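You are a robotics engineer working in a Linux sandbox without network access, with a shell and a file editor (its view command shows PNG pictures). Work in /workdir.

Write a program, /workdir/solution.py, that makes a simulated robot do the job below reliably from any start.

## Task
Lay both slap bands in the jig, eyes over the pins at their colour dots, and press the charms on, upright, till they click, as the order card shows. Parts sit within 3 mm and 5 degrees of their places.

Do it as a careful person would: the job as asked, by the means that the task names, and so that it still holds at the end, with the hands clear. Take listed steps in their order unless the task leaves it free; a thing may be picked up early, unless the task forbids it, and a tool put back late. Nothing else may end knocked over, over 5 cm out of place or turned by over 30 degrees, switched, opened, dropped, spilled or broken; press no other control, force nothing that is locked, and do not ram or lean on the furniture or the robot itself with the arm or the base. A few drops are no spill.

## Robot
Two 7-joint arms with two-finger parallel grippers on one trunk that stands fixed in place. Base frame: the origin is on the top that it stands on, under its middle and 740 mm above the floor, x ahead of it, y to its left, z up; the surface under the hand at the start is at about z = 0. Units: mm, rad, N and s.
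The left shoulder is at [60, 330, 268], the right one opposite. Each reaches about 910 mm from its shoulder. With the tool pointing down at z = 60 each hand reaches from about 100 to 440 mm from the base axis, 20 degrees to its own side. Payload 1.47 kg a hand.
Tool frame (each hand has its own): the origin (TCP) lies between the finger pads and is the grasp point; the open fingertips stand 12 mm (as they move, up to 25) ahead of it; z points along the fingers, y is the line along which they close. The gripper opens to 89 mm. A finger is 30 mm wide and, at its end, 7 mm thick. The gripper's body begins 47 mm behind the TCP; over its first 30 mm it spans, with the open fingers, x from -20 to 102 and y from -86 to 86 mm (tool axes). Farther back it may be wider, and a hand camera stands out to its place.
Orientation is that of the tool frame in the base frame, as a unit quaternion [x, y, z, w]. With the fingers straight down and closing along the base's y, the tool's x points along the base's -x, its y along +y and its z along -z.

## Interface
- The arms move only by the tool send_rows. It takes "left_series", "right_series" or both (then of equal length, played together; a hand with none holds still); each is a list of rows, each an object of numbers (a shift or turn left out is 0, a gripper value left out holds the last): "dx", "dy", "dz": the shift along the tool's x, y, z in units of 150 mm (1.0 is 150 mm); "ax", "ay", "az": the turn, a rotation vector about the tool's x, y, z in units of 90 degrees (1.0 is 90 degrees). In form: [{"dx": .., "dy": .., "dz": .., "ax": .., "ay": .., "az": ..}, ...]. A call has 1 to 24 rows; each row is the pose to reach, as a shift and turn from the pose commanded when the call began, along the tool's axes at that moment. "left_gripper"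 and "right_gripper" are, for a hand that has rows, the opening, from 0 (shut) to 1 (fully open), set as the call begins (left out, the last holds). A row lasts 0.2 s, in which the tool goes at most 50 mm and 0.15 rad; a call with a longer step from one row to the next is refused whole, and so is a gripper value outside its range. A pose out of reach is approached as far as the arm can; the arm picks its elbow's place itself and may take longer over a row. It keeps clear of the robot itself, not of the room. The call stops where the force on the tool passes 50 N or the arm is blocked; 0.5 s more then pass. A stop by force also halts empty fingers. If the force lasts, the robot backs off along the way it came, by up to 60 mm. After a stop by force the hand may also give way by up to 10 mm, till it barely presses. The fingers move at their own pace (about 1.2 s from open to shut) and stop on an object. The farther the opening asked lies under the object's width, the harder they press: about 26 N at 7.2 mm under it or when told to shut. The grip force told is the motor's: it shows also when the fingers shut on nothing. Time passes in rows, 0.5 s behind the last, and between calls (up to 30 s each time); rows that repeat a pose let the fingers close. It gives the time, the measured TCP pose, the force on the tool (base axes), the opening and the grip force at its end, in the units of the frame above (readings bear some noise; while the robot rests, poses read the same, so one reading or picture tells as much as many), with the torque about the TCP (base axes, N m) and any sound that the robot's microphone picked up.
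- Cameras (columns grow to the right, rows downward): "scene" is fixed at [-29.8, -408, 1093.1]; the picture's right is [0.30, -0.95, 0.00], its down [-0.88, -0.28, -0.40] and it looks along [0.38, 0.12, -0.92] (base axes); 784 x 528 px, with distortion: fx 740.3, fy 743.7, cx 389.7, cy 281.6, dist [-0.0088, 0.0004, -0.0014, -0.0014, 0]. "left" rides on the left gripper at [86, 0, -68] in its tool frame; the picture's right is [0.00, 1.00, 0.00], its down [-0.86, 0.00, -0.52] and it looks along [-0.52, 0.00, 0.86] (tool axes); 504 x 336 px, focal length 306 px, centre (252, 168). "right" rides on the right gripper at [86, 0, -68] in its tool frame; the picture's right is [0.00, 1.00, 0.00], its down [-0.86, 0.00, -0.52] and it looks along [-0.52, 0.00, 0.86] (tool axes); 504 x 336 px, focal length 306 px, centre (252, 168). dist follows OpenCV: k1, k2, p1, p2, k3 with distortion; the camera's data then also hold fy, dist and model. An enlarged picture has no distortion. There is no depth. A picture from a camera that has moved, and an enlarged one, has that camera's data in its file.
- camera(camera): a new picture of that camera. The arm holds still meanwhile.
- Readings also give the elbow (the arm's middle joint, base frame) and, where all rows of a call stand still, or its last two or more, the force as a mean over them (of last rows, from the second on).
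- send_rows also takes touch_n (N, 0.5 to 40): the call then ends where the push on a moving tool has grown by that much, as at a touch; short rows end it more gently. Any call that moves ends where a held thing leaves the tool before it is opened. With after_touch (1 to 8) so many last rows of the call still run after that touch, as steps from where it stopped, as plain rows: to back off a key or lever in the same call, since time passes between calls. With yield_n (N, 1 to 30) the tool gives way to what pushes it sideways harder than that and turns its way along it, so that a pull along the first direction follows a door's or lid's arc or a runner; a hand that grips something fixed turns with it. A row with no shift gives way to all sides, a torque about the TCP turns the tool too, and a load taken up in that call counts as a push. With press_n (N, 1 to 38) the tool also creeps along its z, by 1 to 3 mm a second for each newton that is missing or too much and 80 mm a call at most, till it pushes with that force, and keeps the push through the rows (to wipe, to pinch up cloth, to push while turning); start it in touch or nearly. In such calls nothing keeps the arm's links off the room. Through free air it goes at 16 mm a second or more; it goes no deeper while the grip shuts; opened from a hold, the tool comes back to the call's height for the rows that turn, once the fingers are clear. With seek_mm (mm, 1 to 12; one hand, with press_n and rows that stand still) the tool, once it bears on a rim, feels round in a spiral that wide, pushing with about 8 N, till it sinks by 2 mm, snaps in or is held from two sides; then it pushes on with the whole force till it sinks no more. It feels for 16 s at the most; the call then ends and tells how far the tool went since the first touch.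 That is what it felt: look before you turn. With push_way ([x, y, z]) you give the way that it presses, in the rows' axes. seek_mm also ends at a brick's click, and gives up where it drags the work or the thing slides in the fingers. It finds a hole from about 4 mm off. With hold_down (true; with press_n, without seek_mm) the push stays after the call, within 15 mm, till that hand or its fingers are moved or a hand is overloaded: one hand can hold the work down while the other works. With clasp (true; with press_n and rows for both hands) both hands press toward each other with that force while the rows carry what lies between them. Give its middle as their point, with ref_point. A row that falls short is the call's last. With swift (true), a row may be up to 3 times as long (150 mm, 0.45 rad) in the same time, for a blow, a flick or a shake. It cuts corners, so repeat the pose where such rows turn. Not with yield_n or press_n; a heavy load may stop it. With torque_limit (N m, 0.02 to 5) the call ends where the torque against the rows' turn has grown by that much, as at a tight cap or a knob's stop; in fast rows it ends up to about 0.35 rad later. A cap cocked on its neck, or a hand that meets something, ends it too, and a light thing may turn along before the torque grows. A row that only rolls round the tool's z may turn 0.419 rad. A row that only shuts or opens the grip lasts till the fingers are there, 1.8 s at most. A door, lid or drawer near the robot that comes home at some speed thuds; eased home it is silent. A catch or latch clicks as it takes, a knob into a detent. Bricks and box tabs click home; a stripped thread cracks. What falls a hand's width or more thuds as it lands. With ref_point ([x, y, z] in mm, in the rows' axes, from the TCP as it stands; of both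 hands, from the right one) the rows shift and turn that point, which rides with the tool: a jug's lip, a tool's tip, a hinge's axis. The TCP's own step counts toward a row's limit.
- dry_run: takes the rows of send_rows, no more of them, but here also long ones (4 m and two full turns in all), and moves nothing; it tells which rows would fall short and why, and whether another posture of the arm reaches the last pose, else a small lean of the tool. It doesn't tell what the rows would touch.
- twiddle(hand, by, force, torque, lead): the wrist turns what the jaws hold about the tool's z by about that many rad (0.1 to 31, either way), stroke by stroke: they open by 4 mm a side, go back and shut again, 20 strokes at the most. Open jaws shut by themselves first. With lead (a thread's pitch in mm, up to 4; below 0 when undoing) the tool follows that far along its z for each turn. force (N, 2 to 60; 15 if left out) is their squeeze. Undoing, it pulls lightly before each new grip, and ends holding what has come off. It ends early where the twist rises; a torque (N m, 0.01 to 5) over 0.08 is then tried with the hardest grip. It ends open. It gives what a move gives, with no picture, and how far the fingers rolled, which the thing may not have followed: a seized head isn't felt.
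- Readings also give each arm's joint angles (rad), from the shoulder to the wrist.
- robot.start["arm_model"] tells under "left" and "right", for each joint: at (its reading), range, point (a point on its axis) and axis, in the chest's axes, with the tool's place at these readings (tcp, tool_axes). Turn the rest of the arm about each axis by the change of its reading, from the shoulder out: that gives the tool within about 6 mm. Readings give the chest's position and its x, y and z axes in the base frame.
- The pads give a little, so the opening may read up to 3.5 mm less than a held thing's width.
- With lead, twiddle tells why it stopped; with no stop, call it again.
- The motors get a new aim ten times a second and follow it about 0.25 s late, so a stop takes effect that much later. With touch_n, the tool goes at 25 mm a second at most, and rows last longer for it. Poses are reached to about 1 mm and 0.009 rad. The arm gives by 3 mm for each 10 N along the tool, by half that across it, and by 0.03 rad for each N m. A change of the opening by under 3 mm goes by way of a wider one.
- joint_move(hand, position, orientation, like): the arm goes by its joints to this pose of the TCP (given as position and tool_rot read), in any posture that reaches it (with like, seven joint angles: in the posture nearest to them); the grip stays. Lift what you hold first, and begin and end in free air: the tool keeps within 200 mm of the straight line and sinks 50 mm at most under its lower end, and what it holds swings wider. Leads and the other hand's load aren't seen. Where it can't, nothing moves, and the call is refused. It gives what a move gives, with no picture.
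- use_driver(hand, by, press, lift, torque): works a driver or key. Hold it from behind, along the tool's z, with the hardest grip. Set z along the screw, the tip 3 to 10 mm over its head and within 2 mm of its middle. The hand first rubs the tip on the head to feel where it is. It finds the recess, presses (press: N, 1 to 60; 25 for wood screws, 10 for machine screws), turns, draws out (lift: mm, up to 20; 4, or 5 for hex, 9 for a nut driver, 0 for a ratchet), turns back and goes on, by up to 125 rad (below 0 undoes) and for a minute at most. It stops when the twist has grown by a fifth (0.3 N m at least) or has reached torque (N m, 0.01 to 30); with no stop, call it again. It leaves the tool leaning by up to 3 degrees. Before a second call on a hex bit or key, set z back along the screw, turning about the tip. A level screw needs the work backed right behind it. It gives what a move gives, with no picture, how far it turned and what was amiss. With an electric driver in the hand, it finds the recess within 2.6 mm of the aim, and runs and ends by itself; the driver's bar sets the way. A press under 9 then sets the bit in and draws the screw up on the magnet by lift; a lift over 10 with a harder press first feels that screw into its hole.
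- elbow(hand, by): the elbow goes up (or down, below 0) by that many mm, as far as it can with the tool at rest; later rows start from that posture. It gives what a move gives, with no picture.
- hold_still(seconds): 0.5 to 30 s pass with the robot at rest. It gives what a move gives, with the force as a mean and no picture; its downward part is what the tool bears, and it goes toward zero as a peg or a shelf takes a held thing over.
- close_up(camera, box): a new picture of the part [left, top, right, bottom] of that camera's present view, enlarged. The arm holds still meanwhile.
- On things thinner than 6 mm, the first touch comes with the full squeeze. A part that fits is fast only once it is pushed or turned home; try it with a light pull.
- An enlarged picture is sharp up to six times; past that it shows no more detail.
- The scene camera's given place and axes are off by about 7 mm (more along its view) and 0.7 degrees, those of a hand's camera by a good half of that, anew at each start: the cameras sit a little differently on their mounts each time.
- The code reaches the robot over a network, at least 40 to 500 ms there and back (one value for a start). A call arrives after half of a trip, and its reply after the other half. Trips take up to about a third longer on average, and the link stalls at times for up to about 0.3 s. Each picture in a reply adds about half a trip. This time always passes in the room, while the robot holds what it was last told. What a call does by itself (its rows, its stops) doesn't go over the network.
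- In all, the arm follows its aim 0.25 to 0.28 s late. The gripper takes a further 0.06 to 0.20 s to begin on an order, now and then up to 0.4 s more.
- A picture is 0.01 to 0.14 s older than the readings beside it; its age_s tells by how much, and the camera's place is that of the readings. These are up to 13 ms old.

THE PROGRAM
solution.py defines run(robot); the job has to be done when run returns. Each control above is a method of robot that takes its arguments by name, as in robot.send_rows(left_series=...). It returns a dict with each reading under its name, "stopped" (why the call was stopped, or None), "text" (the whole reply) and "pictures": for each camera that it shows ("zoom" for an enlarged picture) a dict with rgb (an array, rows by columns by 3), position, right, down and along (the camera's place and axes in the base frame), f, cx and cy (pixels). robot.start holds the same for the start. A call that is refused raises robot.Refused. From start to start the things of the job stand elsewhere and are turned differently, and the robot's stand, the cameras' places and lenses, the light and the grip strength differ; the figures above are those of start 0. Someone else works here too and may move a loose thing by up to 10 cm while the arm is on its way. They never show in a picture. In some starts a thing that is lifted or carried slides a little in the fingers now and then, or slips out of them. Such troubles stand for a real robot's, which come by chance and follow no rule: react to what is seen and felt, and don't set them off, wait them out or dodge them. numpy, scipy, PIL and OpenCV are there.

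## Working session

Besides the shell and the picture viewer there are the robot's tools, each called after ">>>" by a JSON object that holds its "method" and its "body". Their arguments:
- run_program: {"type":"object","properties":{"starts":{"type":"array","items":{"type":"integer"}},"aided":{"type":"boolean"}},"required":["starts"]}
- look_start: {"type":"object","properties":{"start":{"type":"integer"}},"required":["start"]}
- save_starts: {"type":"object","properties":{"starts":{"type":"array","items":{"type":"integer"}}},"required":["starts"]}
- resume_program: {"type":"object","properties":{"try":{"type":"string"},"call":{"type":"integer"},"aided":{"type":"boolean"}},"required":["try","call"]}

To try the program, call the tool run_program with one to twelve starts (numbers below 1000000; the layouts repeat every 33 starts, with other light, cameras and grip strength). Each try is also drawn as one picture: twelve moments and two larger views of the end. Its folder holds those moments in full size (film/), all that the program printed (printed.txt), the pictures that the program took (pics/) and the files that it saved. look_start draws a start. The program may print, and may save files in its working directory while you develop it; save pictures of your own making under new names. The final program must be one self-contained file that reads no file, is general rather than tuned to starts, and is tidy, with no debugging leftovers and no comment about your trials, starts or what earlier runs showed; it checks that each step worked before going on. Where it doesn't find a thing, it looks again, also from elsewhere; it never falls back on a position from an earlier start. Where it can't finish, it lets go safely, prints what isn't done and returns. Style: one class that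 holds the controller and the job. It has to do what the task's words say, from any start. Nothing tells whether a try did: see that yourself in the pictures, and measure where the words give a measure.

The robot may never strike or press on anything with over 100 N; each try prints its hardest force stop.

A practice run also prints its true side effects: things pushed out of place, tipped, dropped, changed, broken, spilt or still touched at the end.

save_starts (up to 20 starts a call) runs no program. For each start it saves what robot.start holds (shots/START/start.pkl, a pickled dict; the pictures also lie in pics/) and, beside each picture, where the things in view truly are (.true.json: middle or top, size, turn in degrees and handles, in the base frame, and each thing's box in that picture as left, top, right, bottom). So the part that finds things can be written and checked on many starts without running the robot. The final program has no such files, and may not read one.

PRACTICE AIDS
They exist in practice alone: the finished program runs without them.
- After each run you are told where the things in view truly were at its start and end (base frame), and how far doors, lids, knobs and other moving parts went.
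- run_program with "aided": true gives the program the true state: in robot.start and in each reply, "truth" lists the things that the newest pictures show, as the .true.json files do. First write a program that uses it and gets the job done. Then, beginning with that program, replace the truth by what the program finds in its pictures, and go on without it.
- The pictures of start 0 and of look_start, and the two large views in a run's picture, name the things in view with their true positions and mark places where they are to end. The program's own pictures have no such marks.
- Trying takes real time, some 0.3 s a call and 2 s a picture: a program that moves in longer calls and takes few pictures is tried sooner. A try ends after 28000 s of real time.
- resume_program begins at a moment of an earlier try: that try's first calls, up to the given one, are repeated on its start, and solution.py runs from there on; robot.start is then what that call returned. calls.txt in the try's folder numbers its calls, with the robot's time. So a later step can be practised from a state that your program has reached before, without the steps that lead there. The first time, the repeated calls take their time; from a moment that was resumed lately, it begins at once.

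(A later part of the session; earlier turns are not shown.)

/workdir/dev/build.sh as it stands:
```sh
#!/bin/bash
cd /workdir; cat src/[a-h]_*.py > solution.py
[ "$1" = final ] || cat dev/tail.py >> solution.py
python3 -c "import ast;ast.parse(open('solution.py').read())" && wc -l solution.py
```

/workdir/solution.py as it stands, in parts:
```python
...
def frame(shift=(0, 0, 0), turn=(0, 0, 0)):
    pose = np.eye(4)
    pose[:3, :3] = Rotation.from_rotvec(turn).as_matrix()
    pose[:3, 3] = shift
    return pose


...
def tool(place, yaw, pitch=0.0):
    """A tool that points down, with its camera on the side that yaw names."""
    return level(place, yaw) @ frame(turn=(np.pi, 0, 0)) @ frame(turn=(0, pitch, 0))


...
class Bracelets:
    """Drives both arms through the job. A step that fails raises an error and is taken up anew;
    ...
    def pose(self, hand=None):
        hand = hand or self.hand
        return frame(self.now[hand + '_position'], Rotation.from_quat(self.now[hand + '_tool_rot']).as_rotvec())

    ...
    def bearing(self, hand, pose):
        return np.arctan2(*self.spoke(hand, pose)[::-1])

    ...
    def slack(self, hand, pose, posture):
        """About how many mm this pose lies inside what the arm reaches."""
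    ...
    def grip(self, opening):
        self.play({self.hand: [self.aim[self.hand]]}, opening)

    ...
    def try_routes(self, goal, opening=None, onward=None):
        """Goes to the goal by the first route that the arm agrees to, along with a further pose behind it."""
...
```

```bash
cd /workdir; cat > dev/x_drop.py <<'EOF'


# ---- experiment: drop charms over the table ----
_oldseat=Bracelets.seat_charm
def _seat(self,charm,plan):
    rng=self.__dict__.setdefault('rng',np.random.default_rng(int(abs(self.jig[0,3]*1000))))
    n=getattr(self,'dropped',0)
    if n<4 and rng.random()<0.4:
        for _ in range(50):
            u=rng.uniform(0.1,1.0);p=u*plan.release[:3,3]+(1-u)*plan.grasp[:3,3]
            goal=tool((*p[:2],rng.uniform(85,100)),self.bearing(self.hand,frame(p))+rng.uniform(-1.5,1.5),rng.uniform(0,0.8))
            if self.posture[self.hand]==0 and self.slack(self.hand,goal,0)>20 and self.try_routes(goal):
                self.dropped=n+1
                self.held=None;self.grip(32);self.leads.append(self.pose());raise RuntimeError('HOOK drop')
    return _oldseat(self,charm,plan)
Bracelets.seat_charm=_seat
EOF
dev/build.sh; cat dev/x_drop.py >> solution.py; cp solution.py /tmp/sol037.py; rm -rf src_v11; cp -r src src_v11
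```

```text
2089 solution.py
```

>>> {"method": "run_program", "body": {"starts": [266,267,268,269,270,271,272,273,274,275]}}

```text
start 266: the program ran to its end; ended at 1508 s after 1197 calls; force stops 0; side effects: none; picture: runs/037_start266/film.png
truly, at the start (base frame, mm): band jig middle [283.0, -198.0, 14.0], turned -13.0 degrees; slap band middle [183.0, 34.0, 18.0], turned -56.0 degrees; slap band middle [164.0, -562.0, 18.0], turned -100.0 degrees; heart charm middle [464.0, -588.0, 5.0], turned 30.0 degrees; letter m charm middle [294.0, 233.0, 5.0], turned 154.0 degrees; letter a charm middle [353.0, -588.0, 12.0], turned 73.0 degrees; letter m charm middle [518.0, 95.0, 5.0], turned -109.0 degrees; letter a charm middle [283.0, -577.0, 12.0], turned -5.0 degrees; letter n charm middle [447.0, -46.0, 5.0], turned -79.0 degrees; heart charm middle [470.0, -465.0, 5.0], turned 128.0 degrees; star charm middle [325.0, 50.0, 12.0], turned -59.0 degrees; letter b charm middle [168.0, -717.0, 5.0], turned -88.0 degrees; letter r charm middle [408.0, 55.0, 12.0], turned -104.0 degrees; letter a charm middle [309.0, -535.0, 12.0], turned -66.0 degrees; letter v charm middle [298.0, 118.0, 12.0], turned 105.0 degrees; letter o charm middle [285.0, -459.0, 12.0], turned 45.0 degrees
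truly, at the end (base frame, mm): band jig middle [283.0, -198.0, 14.0], turned -13.0 degrees; slap band middle [292.0, -163.0, 22.0], turned -13.0 degrees; slap band middle [274.0, -233.0, 22.0], turned -13.0 degrees; heart charm middle [381.0, -184.0, 28.0], turned -14.0 degrees; letter m charm middle [300.0, -165.0, 28.0], turned -12.0 degrees; letter a charm middle [272.0, -158.0, 28.0], turned -14.0 degrees; letter m charm middle [245.0, -152.0, 28.0], turned -13.0 degrees; letter a charm middle [327.0, -171.0, 28.0], turned -12.0 degrees; letter n charm middle [354.0, -178.0, 28.0], turned -13.0 degrees; heart charm middle [218.0, -145.0, 28.0], turned -14.0 degrees; star charm middle [364.0, -254.0, 28.0], turned -157.0 degrees; letter b charm middle [228.0, -222.0, 28.0], turned -13.0 degrees; letter r charm middle [255.0, -228.0, 28.0], turned -12.0 degrees; letter a charm middle [282.0, -235.0, 28.0], turned -12.0 degrees; letter v charm middle [309.0, -241.0, 28.0], turned -13.0 degrees; letter o charm middle [337.0, -248.0, 28.0], turned -14.0 degrees
op
Setback: HOOK drop
Setback: HOOK drop
Setback: HOOK drop
Setback: what seemed a fallen charm is none
Setback: no way to the next pose
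Setback: the move ended early: out of reach
Setback: the move ended early: out of reach
Setback: no way to the next pose
Setback: no way to the next pose
Setback: no way to the next pose
Setback: the move ended early: out of reach
Setback: no way to the next pose
Both bands are laid and all charms are on.
real 2044 sim 1508.5

start 267: the program ran to its end; ended at 809 s after 734 calls; force stops 0; side effects: none; picture: runs/037_start267/film.png
truly, at the start (base frame, mm): band jig middle [321.0, 292.0, 14.0], turned -173.0 degrees; slap band middle [169.0, 520.0, 18.0], turned -79.0 degrees; slap band middle [172.0, -1.0, 18.0], turned -125.0 degrees; heart charm middle [441.0, -155.0, 5.0], turned -1.0 degrees; letter m charm middle [488.0, 658.0, 5.0], turned -40.0 degrees; letter a charm middle [375.0, -102.0, 12.0], turned -27.0 degrees; letter m charm middle [337.0, 699.0, 5.0], turned -160.0 degrees; letter a charm middle [311.0, -134.0, 12.0], turned 121.0 degrees; letter n charm middle [458.0, 458.0, 5.0], turned -155.0 degrees; heart charm middle [553.0, 36.0, 5.0], turned -38.0 degrees; star charm middle [316.0, 531.0, 12.0], turned -58.0 degrees; letter b charm middle [327.0, -220.0, 5.0], turned -122.0 degrees; letter r charm middle [452.0, 519.0, 5.0], turned 138.0 degrees; letter a charm middle [317.0, -54.0, 12.0], turned -66.0 degrees; letter v charm middle [287.0, 596.0, 12.0], turned 53.0 degrees; letter o charm middle [289.0, -1.0, 12.0], turned -87.0 degrees
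truly, at the end (base frame, mm): band jig middle [321.0, 292.0, 14.0], turned -173.0 degrees; slap band middle [326.0, 256.0, 22.0], turned -173.0 degrees; slap band middle [317.0, 328.0, 22.0], turned -173.0 degrees; letter m charm middle [318.0, 255.0, 28.0], turned -172.0 degrees; letter m charm middle [374.0, 262.0, 28.0], turned -173.0 degrees; letter n charm middle [262.0, 248.0, 28.0], turned -173.0 degrees; heart charm middle [235.0, 244.0, 28.0], turned -173.0 degrees; star charm middle [392.0, 337.0, 28.0], turned -101.0 degrees; letter r charm middle [337.0, 330.0, 28.0], turned -173.0 degrees; letter o charm middle [253.0, 320.0, 28.0], turned -172.0 degrees; star charm middle [226.0, 316.0, 28.0], turned -172.0 degrees; bead dish middle [308.0, 816.0, 20.0], turned -90.0 degrees; band rest middle [169.0, 520.0, 8.0], turned -79.0 degrees; bead dish middle [328.0, -634.0, 20.0], turned -90.0 degrees; beading board middle [344.0, 532.0, 4.0], turned -89.0 degrees
Setback: HOOK drop
Setback: HOOK drop
Setback: HOOK drop
Setback: HOOK drop
Both bands are laid and all charms are on.
real 1334 sim 809.2

start 268: the program ran to its end; ended at 1822 s after 1702 calls; force stops 0; side effects: ws pink3 on the floor; picture: runs/037_start268/film.png
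truly, at the start (base frame, mm): band jig middle [303.0, -150.0, 14.0], turned -90.0 degrees; slap band middle [112.0, 40.0, 18.0], turned -74.0 degrees; slap band middle [161.0, -449.0, 18.0], turned -93.0 degrees; heart charm middle [444.0, -547.0, 10.0], turned -55.0 degrees; letter a charm middle [428.0, -496.0, 12.0], turned 64.0 degrees; letter m charm middle [454.0, 135.0, 5.0], turned 56.0 degrees; letter a charm middle [321.0, -522.0, 10.0], turned 131.0 degrees; letter n charm middle [471.0, -125.0, 5.0], turned 22.0 degrees; heart charm middle [445.0, -405.0, 9.0], turned -92.0 degrees; star charm middle [322.0, 146.0, 12.0], turned -56.0 degrees; letter b charm middle [265.0, -613.0, 5.0], turned 92.0 degrees; letter r charm middle [405.0, 174.0, 12.0], turned -96.0 degrees; letter a charm middle [354.0, -456.0, 12.0], turned -68.0 degrees; letter v charm middle [353.0, 200.0, 12.0], turned -156.0 degrees; letter o charm middle [285.0, -340.0, 5.0], turned 156.0 degrees; star charm middle [332.0, 33.0, 12.0], turned -134.0 degrees
truly, at the end (base frame, mm): band jig middle [303.0, -150.0, 14.0], turned -90.0 degrees; slap band middle [339.0, -149.0, 22.0], turned -90.0 degrees; slap band middle [268.0, -149.0, 22.0], turned -90.0 degrees; heart charm middle [340.0, -73.0, 28.0], turned -91.0 degrees; letter m charm middle [339.0, -101.0, 28.0], turned -90.0 degrees; letter a charm middle [339.0, -185.0, 28.0], turned -90.0 degrees; letter m charm middle [817.0, 724.0, -735.0], turned 4.0 degrees; letter a charm middle [339.0, -129.0, 28.0], turned -90.0 degrees; letter n charm middle [339.0, -213.0, 28.0], turned 90.0 degrees; heart charm middle [339.0, -241.0, 28.0], turned -91.0 degrees; star charm middle [268.0, -241.0, 28.0], turned -162.0 degrees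; letter b charm middle [268.0, -101.0, 28.0], turned -90.0 degrees; letter r charm middle [268.0, -129.0, 28.0], turned -90.0 degrees; letter a charm middle [268.0, -157.0, 28.0], turned -91.0 degrees; letter v charm middle [268.0, -185.0, 28.0], turned -90.0 degrees; letter o charm middle [268.0, -213.0, 28.0], turned -89.0 degrees
Setback: HOOK drop
Setback: HOOK drop
Setback: HOOK drop
Setback: HOOK drop
Setback: what seemed a fallen charm is none
Setback: what seemed a fallen charm is none
Setback: what seemed a fallen charm is none
Setback: a charm is no longer where it was seen
Not done: charm 4 of band 1
real 2911 sim 1821.4

start 269: the program ran to its end; ended at 1026 s after 830 calls; force stops 0; side effects: none; picture: runs/037_start269/film.png
truly, at the start (base frame, mm): band jig middle [303.0, -150.0, 14.0], turned -90.0 degrees; slap band middle [119.0, 20.0, 18.0], turned -93.0 degrees; slap band middle [175.0, -382.0, 18.0], turned -86.0 degrees; heart charm middle [242.0, -575.0, 5.0], turned -6.0 degrees; letter m charm middle [488.0, 317.0, 5.0], turned 107.0 degrees; letter a charm middle [548.0, -506.0, 5.0], turned -152.0 degrees; letter m charm middle [487.0, 211.0, 5.0], turned -86.0 degrees; letter a charm middle [303.0, -517.0, 12.0], turned 162.0 degrees; letter n charm middle [449.0, -4.0, 5.0], turned -170.0 degrees; heart charm middle [504.0, -395.0, 5.0], turned 62.0 degrees; star charm middle [293.0, 157.0, 12.0], turned -50.0 degrees; letter b charm middle [237.0, -642.0, 5.0], turned 91.0 degrees; letter r charm middle [437.0, 103.0, 5.0], turned 26.0 degrees; letter a charm middle [293.0, -439.0, 12.0], turned -119.0 degrees; letter v charm middle [314.0, 212.0, 12.0], turned -68.0 degrees; letter o charm middle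 [310.0, -384.0, 12.0], turned -43.0 degrees
truly, at the end (base frame, mm): band jig middle [303.0, -150.0, 14.0], turned -90.0 degrees; slap band middle [339.0, -151.0, 22.0], turned -90.0 degrees; slap band middle [267.0, -150.0, 22.0], turned -90.0 degrees; heart charm middle [339.0, -243.0, 28.0], turned -91.0 degrees; letter m charm middle [339.0, -159.0, 28.0], turned -91.0 degrees; letter a charm middle [339.0, -131.0, 28.0], turned -90.0 degrees; letter m charm middle [339.0, -103.0, 28.0], turned -90.0 degrees; letter a charm middle [267.0, -158.0, 28.0], turned -92.0 degrees; letter n charm middle [339.0, -215.0, 28.0], turned -90.0 degrees; heart charm middle [339.0, -75.0, 28.0], turned -90.0 degrees; star charm middle [267.0, -242.0, 28.0], turned -90.0 degrees; letter b charm middle [267.0, -102.0, 28.0], turned -89.0 degrees; letter r charm middle [267.0, -130.0, 28.0], turned -90.0 degrees; letter a charm middle [339.0, -187.0, 28.0], turned -90.0 degrees; letter v charm middle [267.0, -186.0, 28.0], turned -91.0 degrees; letter o charm middle [267.0, -214.0, 28.0], turned -93.0 degrees
Setback: HOOK drop
Setback: HOOK drop
Setback: HOOK drop
Setback: HOOK drop
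Setback: the thing slipped out of the fingers
Both bands are laid and all charms are on.
real 1493 sim 1025.8

start 270: the program ran to its end; ended at 976 s after 833 calls; force stops 0; side effects: none; picture: runs/037_start270/film.png
truly, at the start (base frame, mm): band jig middle [340.0, 250.0, 14.0], turned 180.0 degrees; slap band middle [184.0, 514.0, 18.0], turned -73.0 degrees; slap band middle [112.0, 1.0, 18.0], turned -88.0 degrees; heart charm middle [383.0, -243.0, 5.0], turned -124.0 degrees; letter m charm middle [398.0, 589.0, 12.0], turned 34.0 degrees; letter a charm middle [518.0, -84.0, 5.0], turned -60.0 degrees; letter m charm middle [514.0, 597.0, 5.0], turned 31.0 degrees; letter a charm middle [291.0, -108.0, 10.0], turned -43.0 degrees; letter n charm middle [481.0, 378.0, 5.0], turned 173.0 degrees; heart charm middle [379.0, 1.0, 12.0], turned -56.0 degrees; star charm middle [320.0, 439.0, 12.0], turned -63.0 degrees; letter b charm middle [326.0, -152.0, 12.0], turned -129.0 degrees; letter r charm middle [458.0, 460.0, 5.0], turned 80.0 degrees; letter a charm middle [310.0, -50.0, 12.0], turned -30.0 degrees; letter v charm middle [307.0, 500.0, 12.0], turned -53.0 degrees; letter o charm middle [291.0, -3.0, 10.0], turned -81.0 degrees
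truly, at the end (base frame, mm): band jig middle [340.0, 250.0, 14.0], turned 180.0 degrees; slap band middle [340.0, 214.0, 22.0], turned 180.0 degrees; slap band middle [340.0, 286.0, 22.0], turned 180.0 degrees; heart charm middle [248.0, 214.0, 28.0], turned 179.0 degrees; letter m charm middle [332.0, 214.0, 28.0], turned 180.0 degrees; letter a charm middle [304.0, 214.0, 28.0], turned -179.0 degrees; letter m charm middle [388.0, 213.0, 28.0], turned 179.0 degrees; letter a charm middle [360.0, 213.0, 28.0], turned 179.0 degrees; letter n charm middle [276.0, 214.0, 28.0], turned 0.0 degrees; heart charm middle [416.0, 213.0, 28.0], turned 179.0 degrees; star charm middle [416.0, 286.0, 28.0], turned -108.0 degrees; letter b charm middle [388.0, 286.0, 28.0], turned 179.0 degrees; letter r charm middle [360.0, 286.0, 28.0], turned 179.0 degrees; letter a charm middle [332.0, 286.0, 28.0], turned -180.0 degrees; letter v charm middle [304.0, 287.0, 28.0], turned 180.0 degrees; letter o charm middle [276.0, 287.0, 28.0], turned 179.0 degrees
Setback: HOOK drop
Setback: HOOK drop
Setback: a charm is no longer where it was seen
Setback: HOOK drop
Setback: HOOK drop
Both bands are laid and all charms are on.
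real 1441 sim 976.5

start 271: the program ran to its end; ended at 1326 s after 902 calls; force stops 0; side effects: none; picture: runs/037_start271/film.png
truly, at the start (base frame, mm): band jig middle [283.0, -216.0, 14.0], turned -162.0 degrees; slap band middle [205.0, 64.0, 18.0], turned -105.0 degrees; slap band middle [138.0, -541.0, 18.0], turned -70.0 degrees; heart charm middle [406.0, -644.0, 12.0], turned 132.0 degrees; letter m charm middle [481.0, 83.0, 5.0], turned -97.0 degrees; letter a charm middle [381.0, -601.0, 12.0], turned -30.0 degrees; letter m charm middle [401.0, 145.0, 12.0], turned 120.0 degrees; letter a charm middle [290.0, -613.0, 9.0], turned -120.0 degrees; letter n charm middle [455.0, -5.0, 5.0], turned 46.0 degrees; heart charm middle [472.0, -430.0, 5.0], turned 8.0 degrees; star charm middle [325.0, 50.0, 12.0], turned -59.0 degrees; letter b charm middle [249.0, -552.0, 5.0], turned -9.0 degrees; letter r charm middle [522.0, 27.0, 5.0], turned 36.0 degrees; letter a charm middle [325.0, -550.0, 12.0], turned -68.0 degrees; letter v charm middle [326.0, 102.0, 12.0], turned -64.0 degrees; letter o charm middle [339.0, -488.0, 12.0], turned -134.0 degrees
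truly, at the end (base frame, mm): band jig middle [283.0, -217.0, 14.0], turned -162.0 degrees; slap band middle [295.0, -250.0, 22.0], turned -162.0 degrees; slap band middle [308.0, 176.0, 8.0], turned -126.0 degrees; heart charm middle [406.0, -644.0, 12.0], turned 132.0 degrees; letter m charm middle [481.0, 83.0, 5.0], turned -97.0 degrees; letter a charm middle [381.0, -601.0, 12.0], turned -30.0 degrees; letter m charm middle [401.0, 145.0, 12.0], turned 120.0 degrees; letter a charm middle [290.0, -613.0, 9.0], turned -120.0 degrees; letter n charm middle [234.0, -270.0, 28.0], turned 18.0 degrees; heart charm middle [207.0, -278.0, 28.0], turned -161.0 degrees; star charm middle [353.0, 238.0, 14.0], turned 18.0 degrees; letter b charm middle [246.0, -95.0, 5.0], turned 114.0 degrees; letter r charm middle [522.0, 27.0, 5.0], turned 36.0 degrees; letter a charm middle [260.0, -261.0, 28.0], turned -164.0 degrees; letter v charm middle [295.0, 208.0, 5.0], turned -104.0 degrees; letter o charm middle [271.0, 124.0, 16.0], turned 55.0 degrees
 in its place
Setback: the band is not seen in its place
Setback: the band is not seen in its place
Setback: the band is not seen in its place
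Setback: the band is not seen in its place
Setback: the band is not seen in its place
Setback: the band is not seen in its place
Setback: the band is not seen in its place
Setback: the band is not seen in its place
Setback: the band is not seen in its place
Not done: band 2, charm 1 of band 1, charm 2 of band 1, charm 3 of band 1, charm 4 of band 1, charm 1 of band 2, charm 2 of band 2, charm 3 of band 2, charm 4 of band 2, charm 5 of band 2, charm 6 of band 2, charm 7 of band 2
real 1638 sim 1325.4

start 272: the program ran to its end; ended at 1645 s after 1405 calls; force stops 1, the hardest at 50 N; side effects: none; picture: runs/037_start272/film.png
truly, at the start (base frame, mm): band jig middle [303.0, 226.0, 14.0], turned -179.0 degrees; slap band middle [172.0, 459.0, 18.0], turned -83.0 degrees; heart charm middle [544.0, -184.0, 5.0], turned 9.0 degrees; letter m charm middle [366.0, 674.0, 12.0], turned -180.0 degrees; letter a charm middle [522.0, -11.0, 5.0], turned 38.0 degrees; letter m charm middle [435.0, 577.0, 5.0], turned 98.0 degrees; letter a charm middle [355.0, -151.0, 12.0], turned -151.0 degrees; letter n charm middle [441.0, 376.0, 5.0], turned -50.0 degrees; heart charm middle [442.0, -7.0, 5.0], turned -125.0 degrees; star charm middle [291.0, 526.0, 10.0], turned 169.0 degrees; letter b charm middle [225.0, -155.0, 5.0], turned -178.0 degrees; letter r charm middle [449.0, 486.0, 5.0], turned -145.0 degrees; letter a charm middle [282.0, -34.0, 5.0], turned 45.0 degrees; letter v charm middle [326.0, 602.0, 12.0], turned -64.0 degrees; letter o charm middle [307.0, 34.0, 12.0], turned 172.0 degrees; star charm middle [327.0, 478.0, 12.0], turned -153.0 degrees
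truly, at the end (base frame, mm): band jig middle [303.0, 226.0, 14.0], turned -179.0 degrees; slap band middle [304.0, 190.0, 22.0], turned -179.0 degrees; slap band middle [303.0, 262.0, 22.0], turned -180.0 degrees; heart charm middle [380.0, 191.0, 28.0], turned -180.0 degrees; letter m charm middle [296.0, 190.0, 28.0], turned -179.0 degrees; letter a charm middle [268.0, 190.0, 28.0], turned -180.0 degrees; letter m charm middle [352.0, 191.0, 28.0], turned -179.0 degrees; letter a charm middle [324.0, 191.0, 28.0], turned -180.0 degrees; letter n charm middle [240.0, 190.0, 28.0], turned -180.0 degrees; star charm middle [211.0, 261.0, 28.0], turned -36.0 degrees; letter b charm middle [351.0, 262.0, 28.0], turned -179.0 degrees; letter r charm middle [323.0, 262.0, 28.0], turned -179.0 degrees; letter a charm middle [295.0, 262.0, 28.0], turned -179.0 degrees; letter v charm middle [267.0, 262.0, 28.0], turned -177.0 degrees; letter o charm middle [239.0, 262.0, 28.0], turned -180.0 degrees; star charm middle [379.0, 263.0, 28.0], turned 36.0 degrees
Setback: the thing slipped out of the fingers
Setback: HOOK drop
Setback: HOOK drop
Setback: HOOK drop
Setback: HOOK drop
Setback: the thing slipped out of the fingers
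Setback: no way to the next pose
Setback: no way to the next pose
Setback: no way to the next pose
Setback: no way to the next pose
Setback: what seemed a fallen charm is none
Both bands are laid and all charms are on.
real 2331 sim 1645.0

start 273: the program ran to its end; ended at 822 s after 727 calls; force stops 0; side effects: none; picture: runs/037_start273/film.png
truly, at the start (base frame, mm): band jig middle [303.0, -150.0, 14.0], turned -90.0 degrees; slap band middle [214.0, 166.0, 18.0], turned -87.0 degrees; heart charm middle [310.0, -581.0, 5.0], turned 81.0 degrees; letter m charm middle [535.0, 252.0, 5.0], turned 144.0 degrees; letter a charm middle [469.0, -535.0, 12.0], turned -1.0 degrees; letter m charm middle [357.0, 207.0, 12.0], turned -130.0 degrees; letter a charm middle [297.0, -496.0, 5.0], turned -110.0 degrees; letter n charm middle [485.0, -62.0, 5.0], turned -70.0 degrees; heart charm middle [492.0, -415.0, 12.0], turned 66.0 degrees; star charm middle [310.0, 141.0, 12.0], turned -87.0 degrees; letter b charm middle [447.0, -600.0, 9.0], turned 40.0 degrees; letter r charm middle [520.0, 77.0, 5.0], turned 46.0 degrees; letter a charm middle [421.0, -471.0, 12.0], turned -57.0 degrees; letter v charm middle [303.0, 208.0, 12.0], turned -64.0 degrees; letter o charm middle [412.0, -420.0, 12.0], turned -35.0 degrees; star charm middle [285.0, 96.0, 12.0], turned -159.0 degrees
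truly, at the end (base frame, mm): band jig middle [303.0, -150.0, 14.0], turned -90.0 degrees; slap band middle [340.0, -150.0, 22.0], turned -90.0 degrees; slap band middle [267.0, -150.0, 22.0], turned -90.0 degrees; heart charm middle [340.0, -242.0, 28.0], turned -89.0 degrees; letter m charm middle [340.0, -158.0, 28.0], turned -90.0 degrees; letter a charm middle [267.0, -158.0, 28.0], turned -91.0 degrees; letter m charm middle [340.0, -102.0, 28.0], turned -90.0 degrees; letter a charm middle [340.0, -130.0, 28.0], turned -89.0 degrees; letter n charm middle [340.0, -214.0, 28.0], turned 90.0 degrees; heart charm middle [340.0, -74.0, 28.0], turned -91.0 degrees; star charm middle [267.0, -242.0, 28.0], turned -162.0 degrees; letter b charm middle [267.0, -102.0, 28.0], turned -90.0 degrees; letter r charm middle [267.0, -130.0, 28.0], turned -90.0 degrees; letter a charm middle [340.0, -186.0, 28.0], turned -89.0 degrees; letter v charm middle [267.0, -186.0, 28.0], turned -91.0 degrees; letter o charm middle [267.0, -214.0, 28.0], turned 88.0 degrees
Setback: HOOK drop
Setback: HOOK drop
Setback: HOOK drop
Setback: HOOK drop
Setback: the fingers came down on something
Both bands are laid and all charms are on.
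real 1371 sim 822.1

start 274: the program ran to its end; ended at 1196 s after 1635 calls; force stops 0; side effects: ws teal4 on the floor; picture: runs/037_start274/film.png
truly, at the start (base frame, mm): band jig middle [324.0, -178.0, 14.0], turned 164.0 degrees; slap band middle [164.0, 80.0, 18.0], turned -119.0 degrees; slap band middle [194.0, -435.0, 18.0], turned -106.0 degrees; heart charm middle [563.0, -513.0, 5.0], turned 91.0 degrees; letter m charm middle [524.0, 312.0, 5.0], turned 103.0 degrees; letter a charm middle [372.0, -513.0, 12.0], turned -25.0 degrees; letter m charm middle [419.0, 167.0, 12.0], turned -126.0 degrees; letter a charm middle [317.0, -517.0, 12.0], turned -67.0 degrees; letter n charm middle [407.0, 5.0, 12.0], turned -112.0 degrees; heart charm middle [361.0, -411.0, 12.0], turned -51.0 degrees; star charm middle [342.0, 101.0, 12.0], turned -53.0 degrees; letter b charm middle [480.0, -664.0, 5.0], turned 149.0 degrees; letter r charm middle [399.0, 118.0, 12.0], turned -127.0 degrees; letter a charm middle [326.0, -473.0, 12.0], turned 155.0 degrees; letter v charm middle [301.0, 140.0, 9.0], turned -122.0 degrees; letter o charm middle [308.0, -415.0, 12.0], turned -40.0 degrees
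truly, at the end (base frame, mm): band jig middle [324.0, -178.0, 14.0], turned 164.0 degrees; slap band middle [315.0, -212.0, 22.0], turned 164.0 degrees; slap band middle [334.0, -144.0, 22.0], turned 164.0 degrees; heart charm middle [226.0, -187.0, 28.0], turned 164.0 degrees; letter m charm middle [307.0, -210.0, 28.0], turned 163.0 degrees; letter a charm middle [280.0, -202.0, 28.0], turned 164.0 degrees; letter m charm middle [361.0, -226.0, 28.0], turned 163.0 degrees; letter a charm middle [334.0, -218.0, 28.0], turned 163.0 degrees; letter n charm middle [253.0, -194.0, 28.0], turned 164.0 degrees; heart charm middle [388.0, -233.0, 28.0], turned 164.0 degrees; star charm middle [245.0, -118.0, 28.0], turned -52.0 degrees; letter b charm middle [380.0, -157.0, 28.0], turned 164.0 degrees; letter r charm middle [353.0, -149.0, 28.0], turned 164.0 degrees; letter a charm middle [326.0, -142.0, 28.0], turned 163.0 degrees; letter o charm middle [272.0, -126.0, 28.0], turned -17.0 degrees; star charm middle [407.0, -165.0, 28.0], turned 92.0 degrees
Setback: HOOK drop
Setback: HOOK drop
Setback: HOOK drop
Setback: HOOK drop
Setback: the fingers came down on something
Setback: what seemed a fallen charm is none
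Not done: charm 5 of band 2
real 2283 sim 1195.6

start 275: the program ran to its end; ended at 1308 s after 1188 calls; force stops 0; side effects: none; picture: runs/037_start275/film.png
truly, at the start (base frame, mm): band jig middle [303.0, -250.0, 14.0], turned -90.0 degrees; slap band middle [146.0, -23.0, 18.0], turned -110.0 degrees; slap band middle [134.0, -531.0, 18.0], turned -110.0 degrees; heart charm middle [455.0, -719.0, 5.0], turned 61.0 degrees; letter m charm middle [577.0, 70.0, 5.0], turned 154.0 degrees; letter a charm middle [362.0, -608.0, 12.0], turned -32.0 degrees; letter m charm middle [507.0, 55.0, 5.0], turned 76.0 degrees; letter a charm middle [285.0, -594.0, 12.0], turned 17.0 degrees; letter n charm middle [442.0, -109.0, 5.0], turned 94.0 degrees; heart charm middle [432.0, -377.0, 5.0], turned -132.0 degrees; star charm middle [312.0, 52.0, 12.0], turned 30.0 degrees; letter b charm middle [292.0, -646.0, 12.0], turned -25.0 degrees; letter r charm middle [512.0, 97.0, 5.0], turned 94.0 degrees; letter v charm middle [345.0, 137.0, 12.0], turned -178.0 degrees; letter o charm middle [252.0, -477.0, 5.0], turned 148.0 degrees; star charm middle [305.0, -23.0, 12.0], turned -86.0 degrees
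truly, at the end (base frame, mm): band jig middle [303.0, -250.0, 14.0], turned -90.0 degrees; slap band middle [339.0, -249.0, 22.0], turned -90.0 degrees; slap band middle [267.0, -250.0, 22.0], turned -90.0 degrees; heart charm middle [339.0, -341.0, 28.0], turned -89.0 degrees; letter m charm middle [339.0, -201.0, 28.0], turned -91.0 degrees; letter a charm middle [339.0, -285.0, 28.0], turned -89.0 degrees; letter m charm middle [339.0, -257.0, 28.0], turned -90.0 degrees; letter a charm middle [267.0, -258.0, 28.0], turned -89.0 degrees; letter n charm middle [339.0, -313.0, 28.0], turned 90.0 degrees; heart charm middle [339.0, -173.0, 28.0], turned -90.0 degrees; star charm middle [267.0, -174.0, 28.0], turned -90.0 degrees; letter b charm middle [267.0, -202.0, 28.0], turned -90.0 degrees; letter r charm middle [267.0, -230.0, 28.0], turned -90.0 degrees; letter a charm middle [339.0, -229.0, 28.0], turned -90.0 degrees; letter v charm middle [267.0, -286.0, 28.0], turned -89.0 degrees; letter o charm middle [267.0, -314.0, 28.0], turned -90.0 degrees
Setback: the thing is not in the fingers
Setback: HOOK drop
Setback: HOOK drop
Setback: HOOK drop
Setback: HOOK drop
Setback: no way to the next pose
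Setback: no way to the next pose
Both bands are laid and all charms are on.
real 1907 sim 1308.3
```

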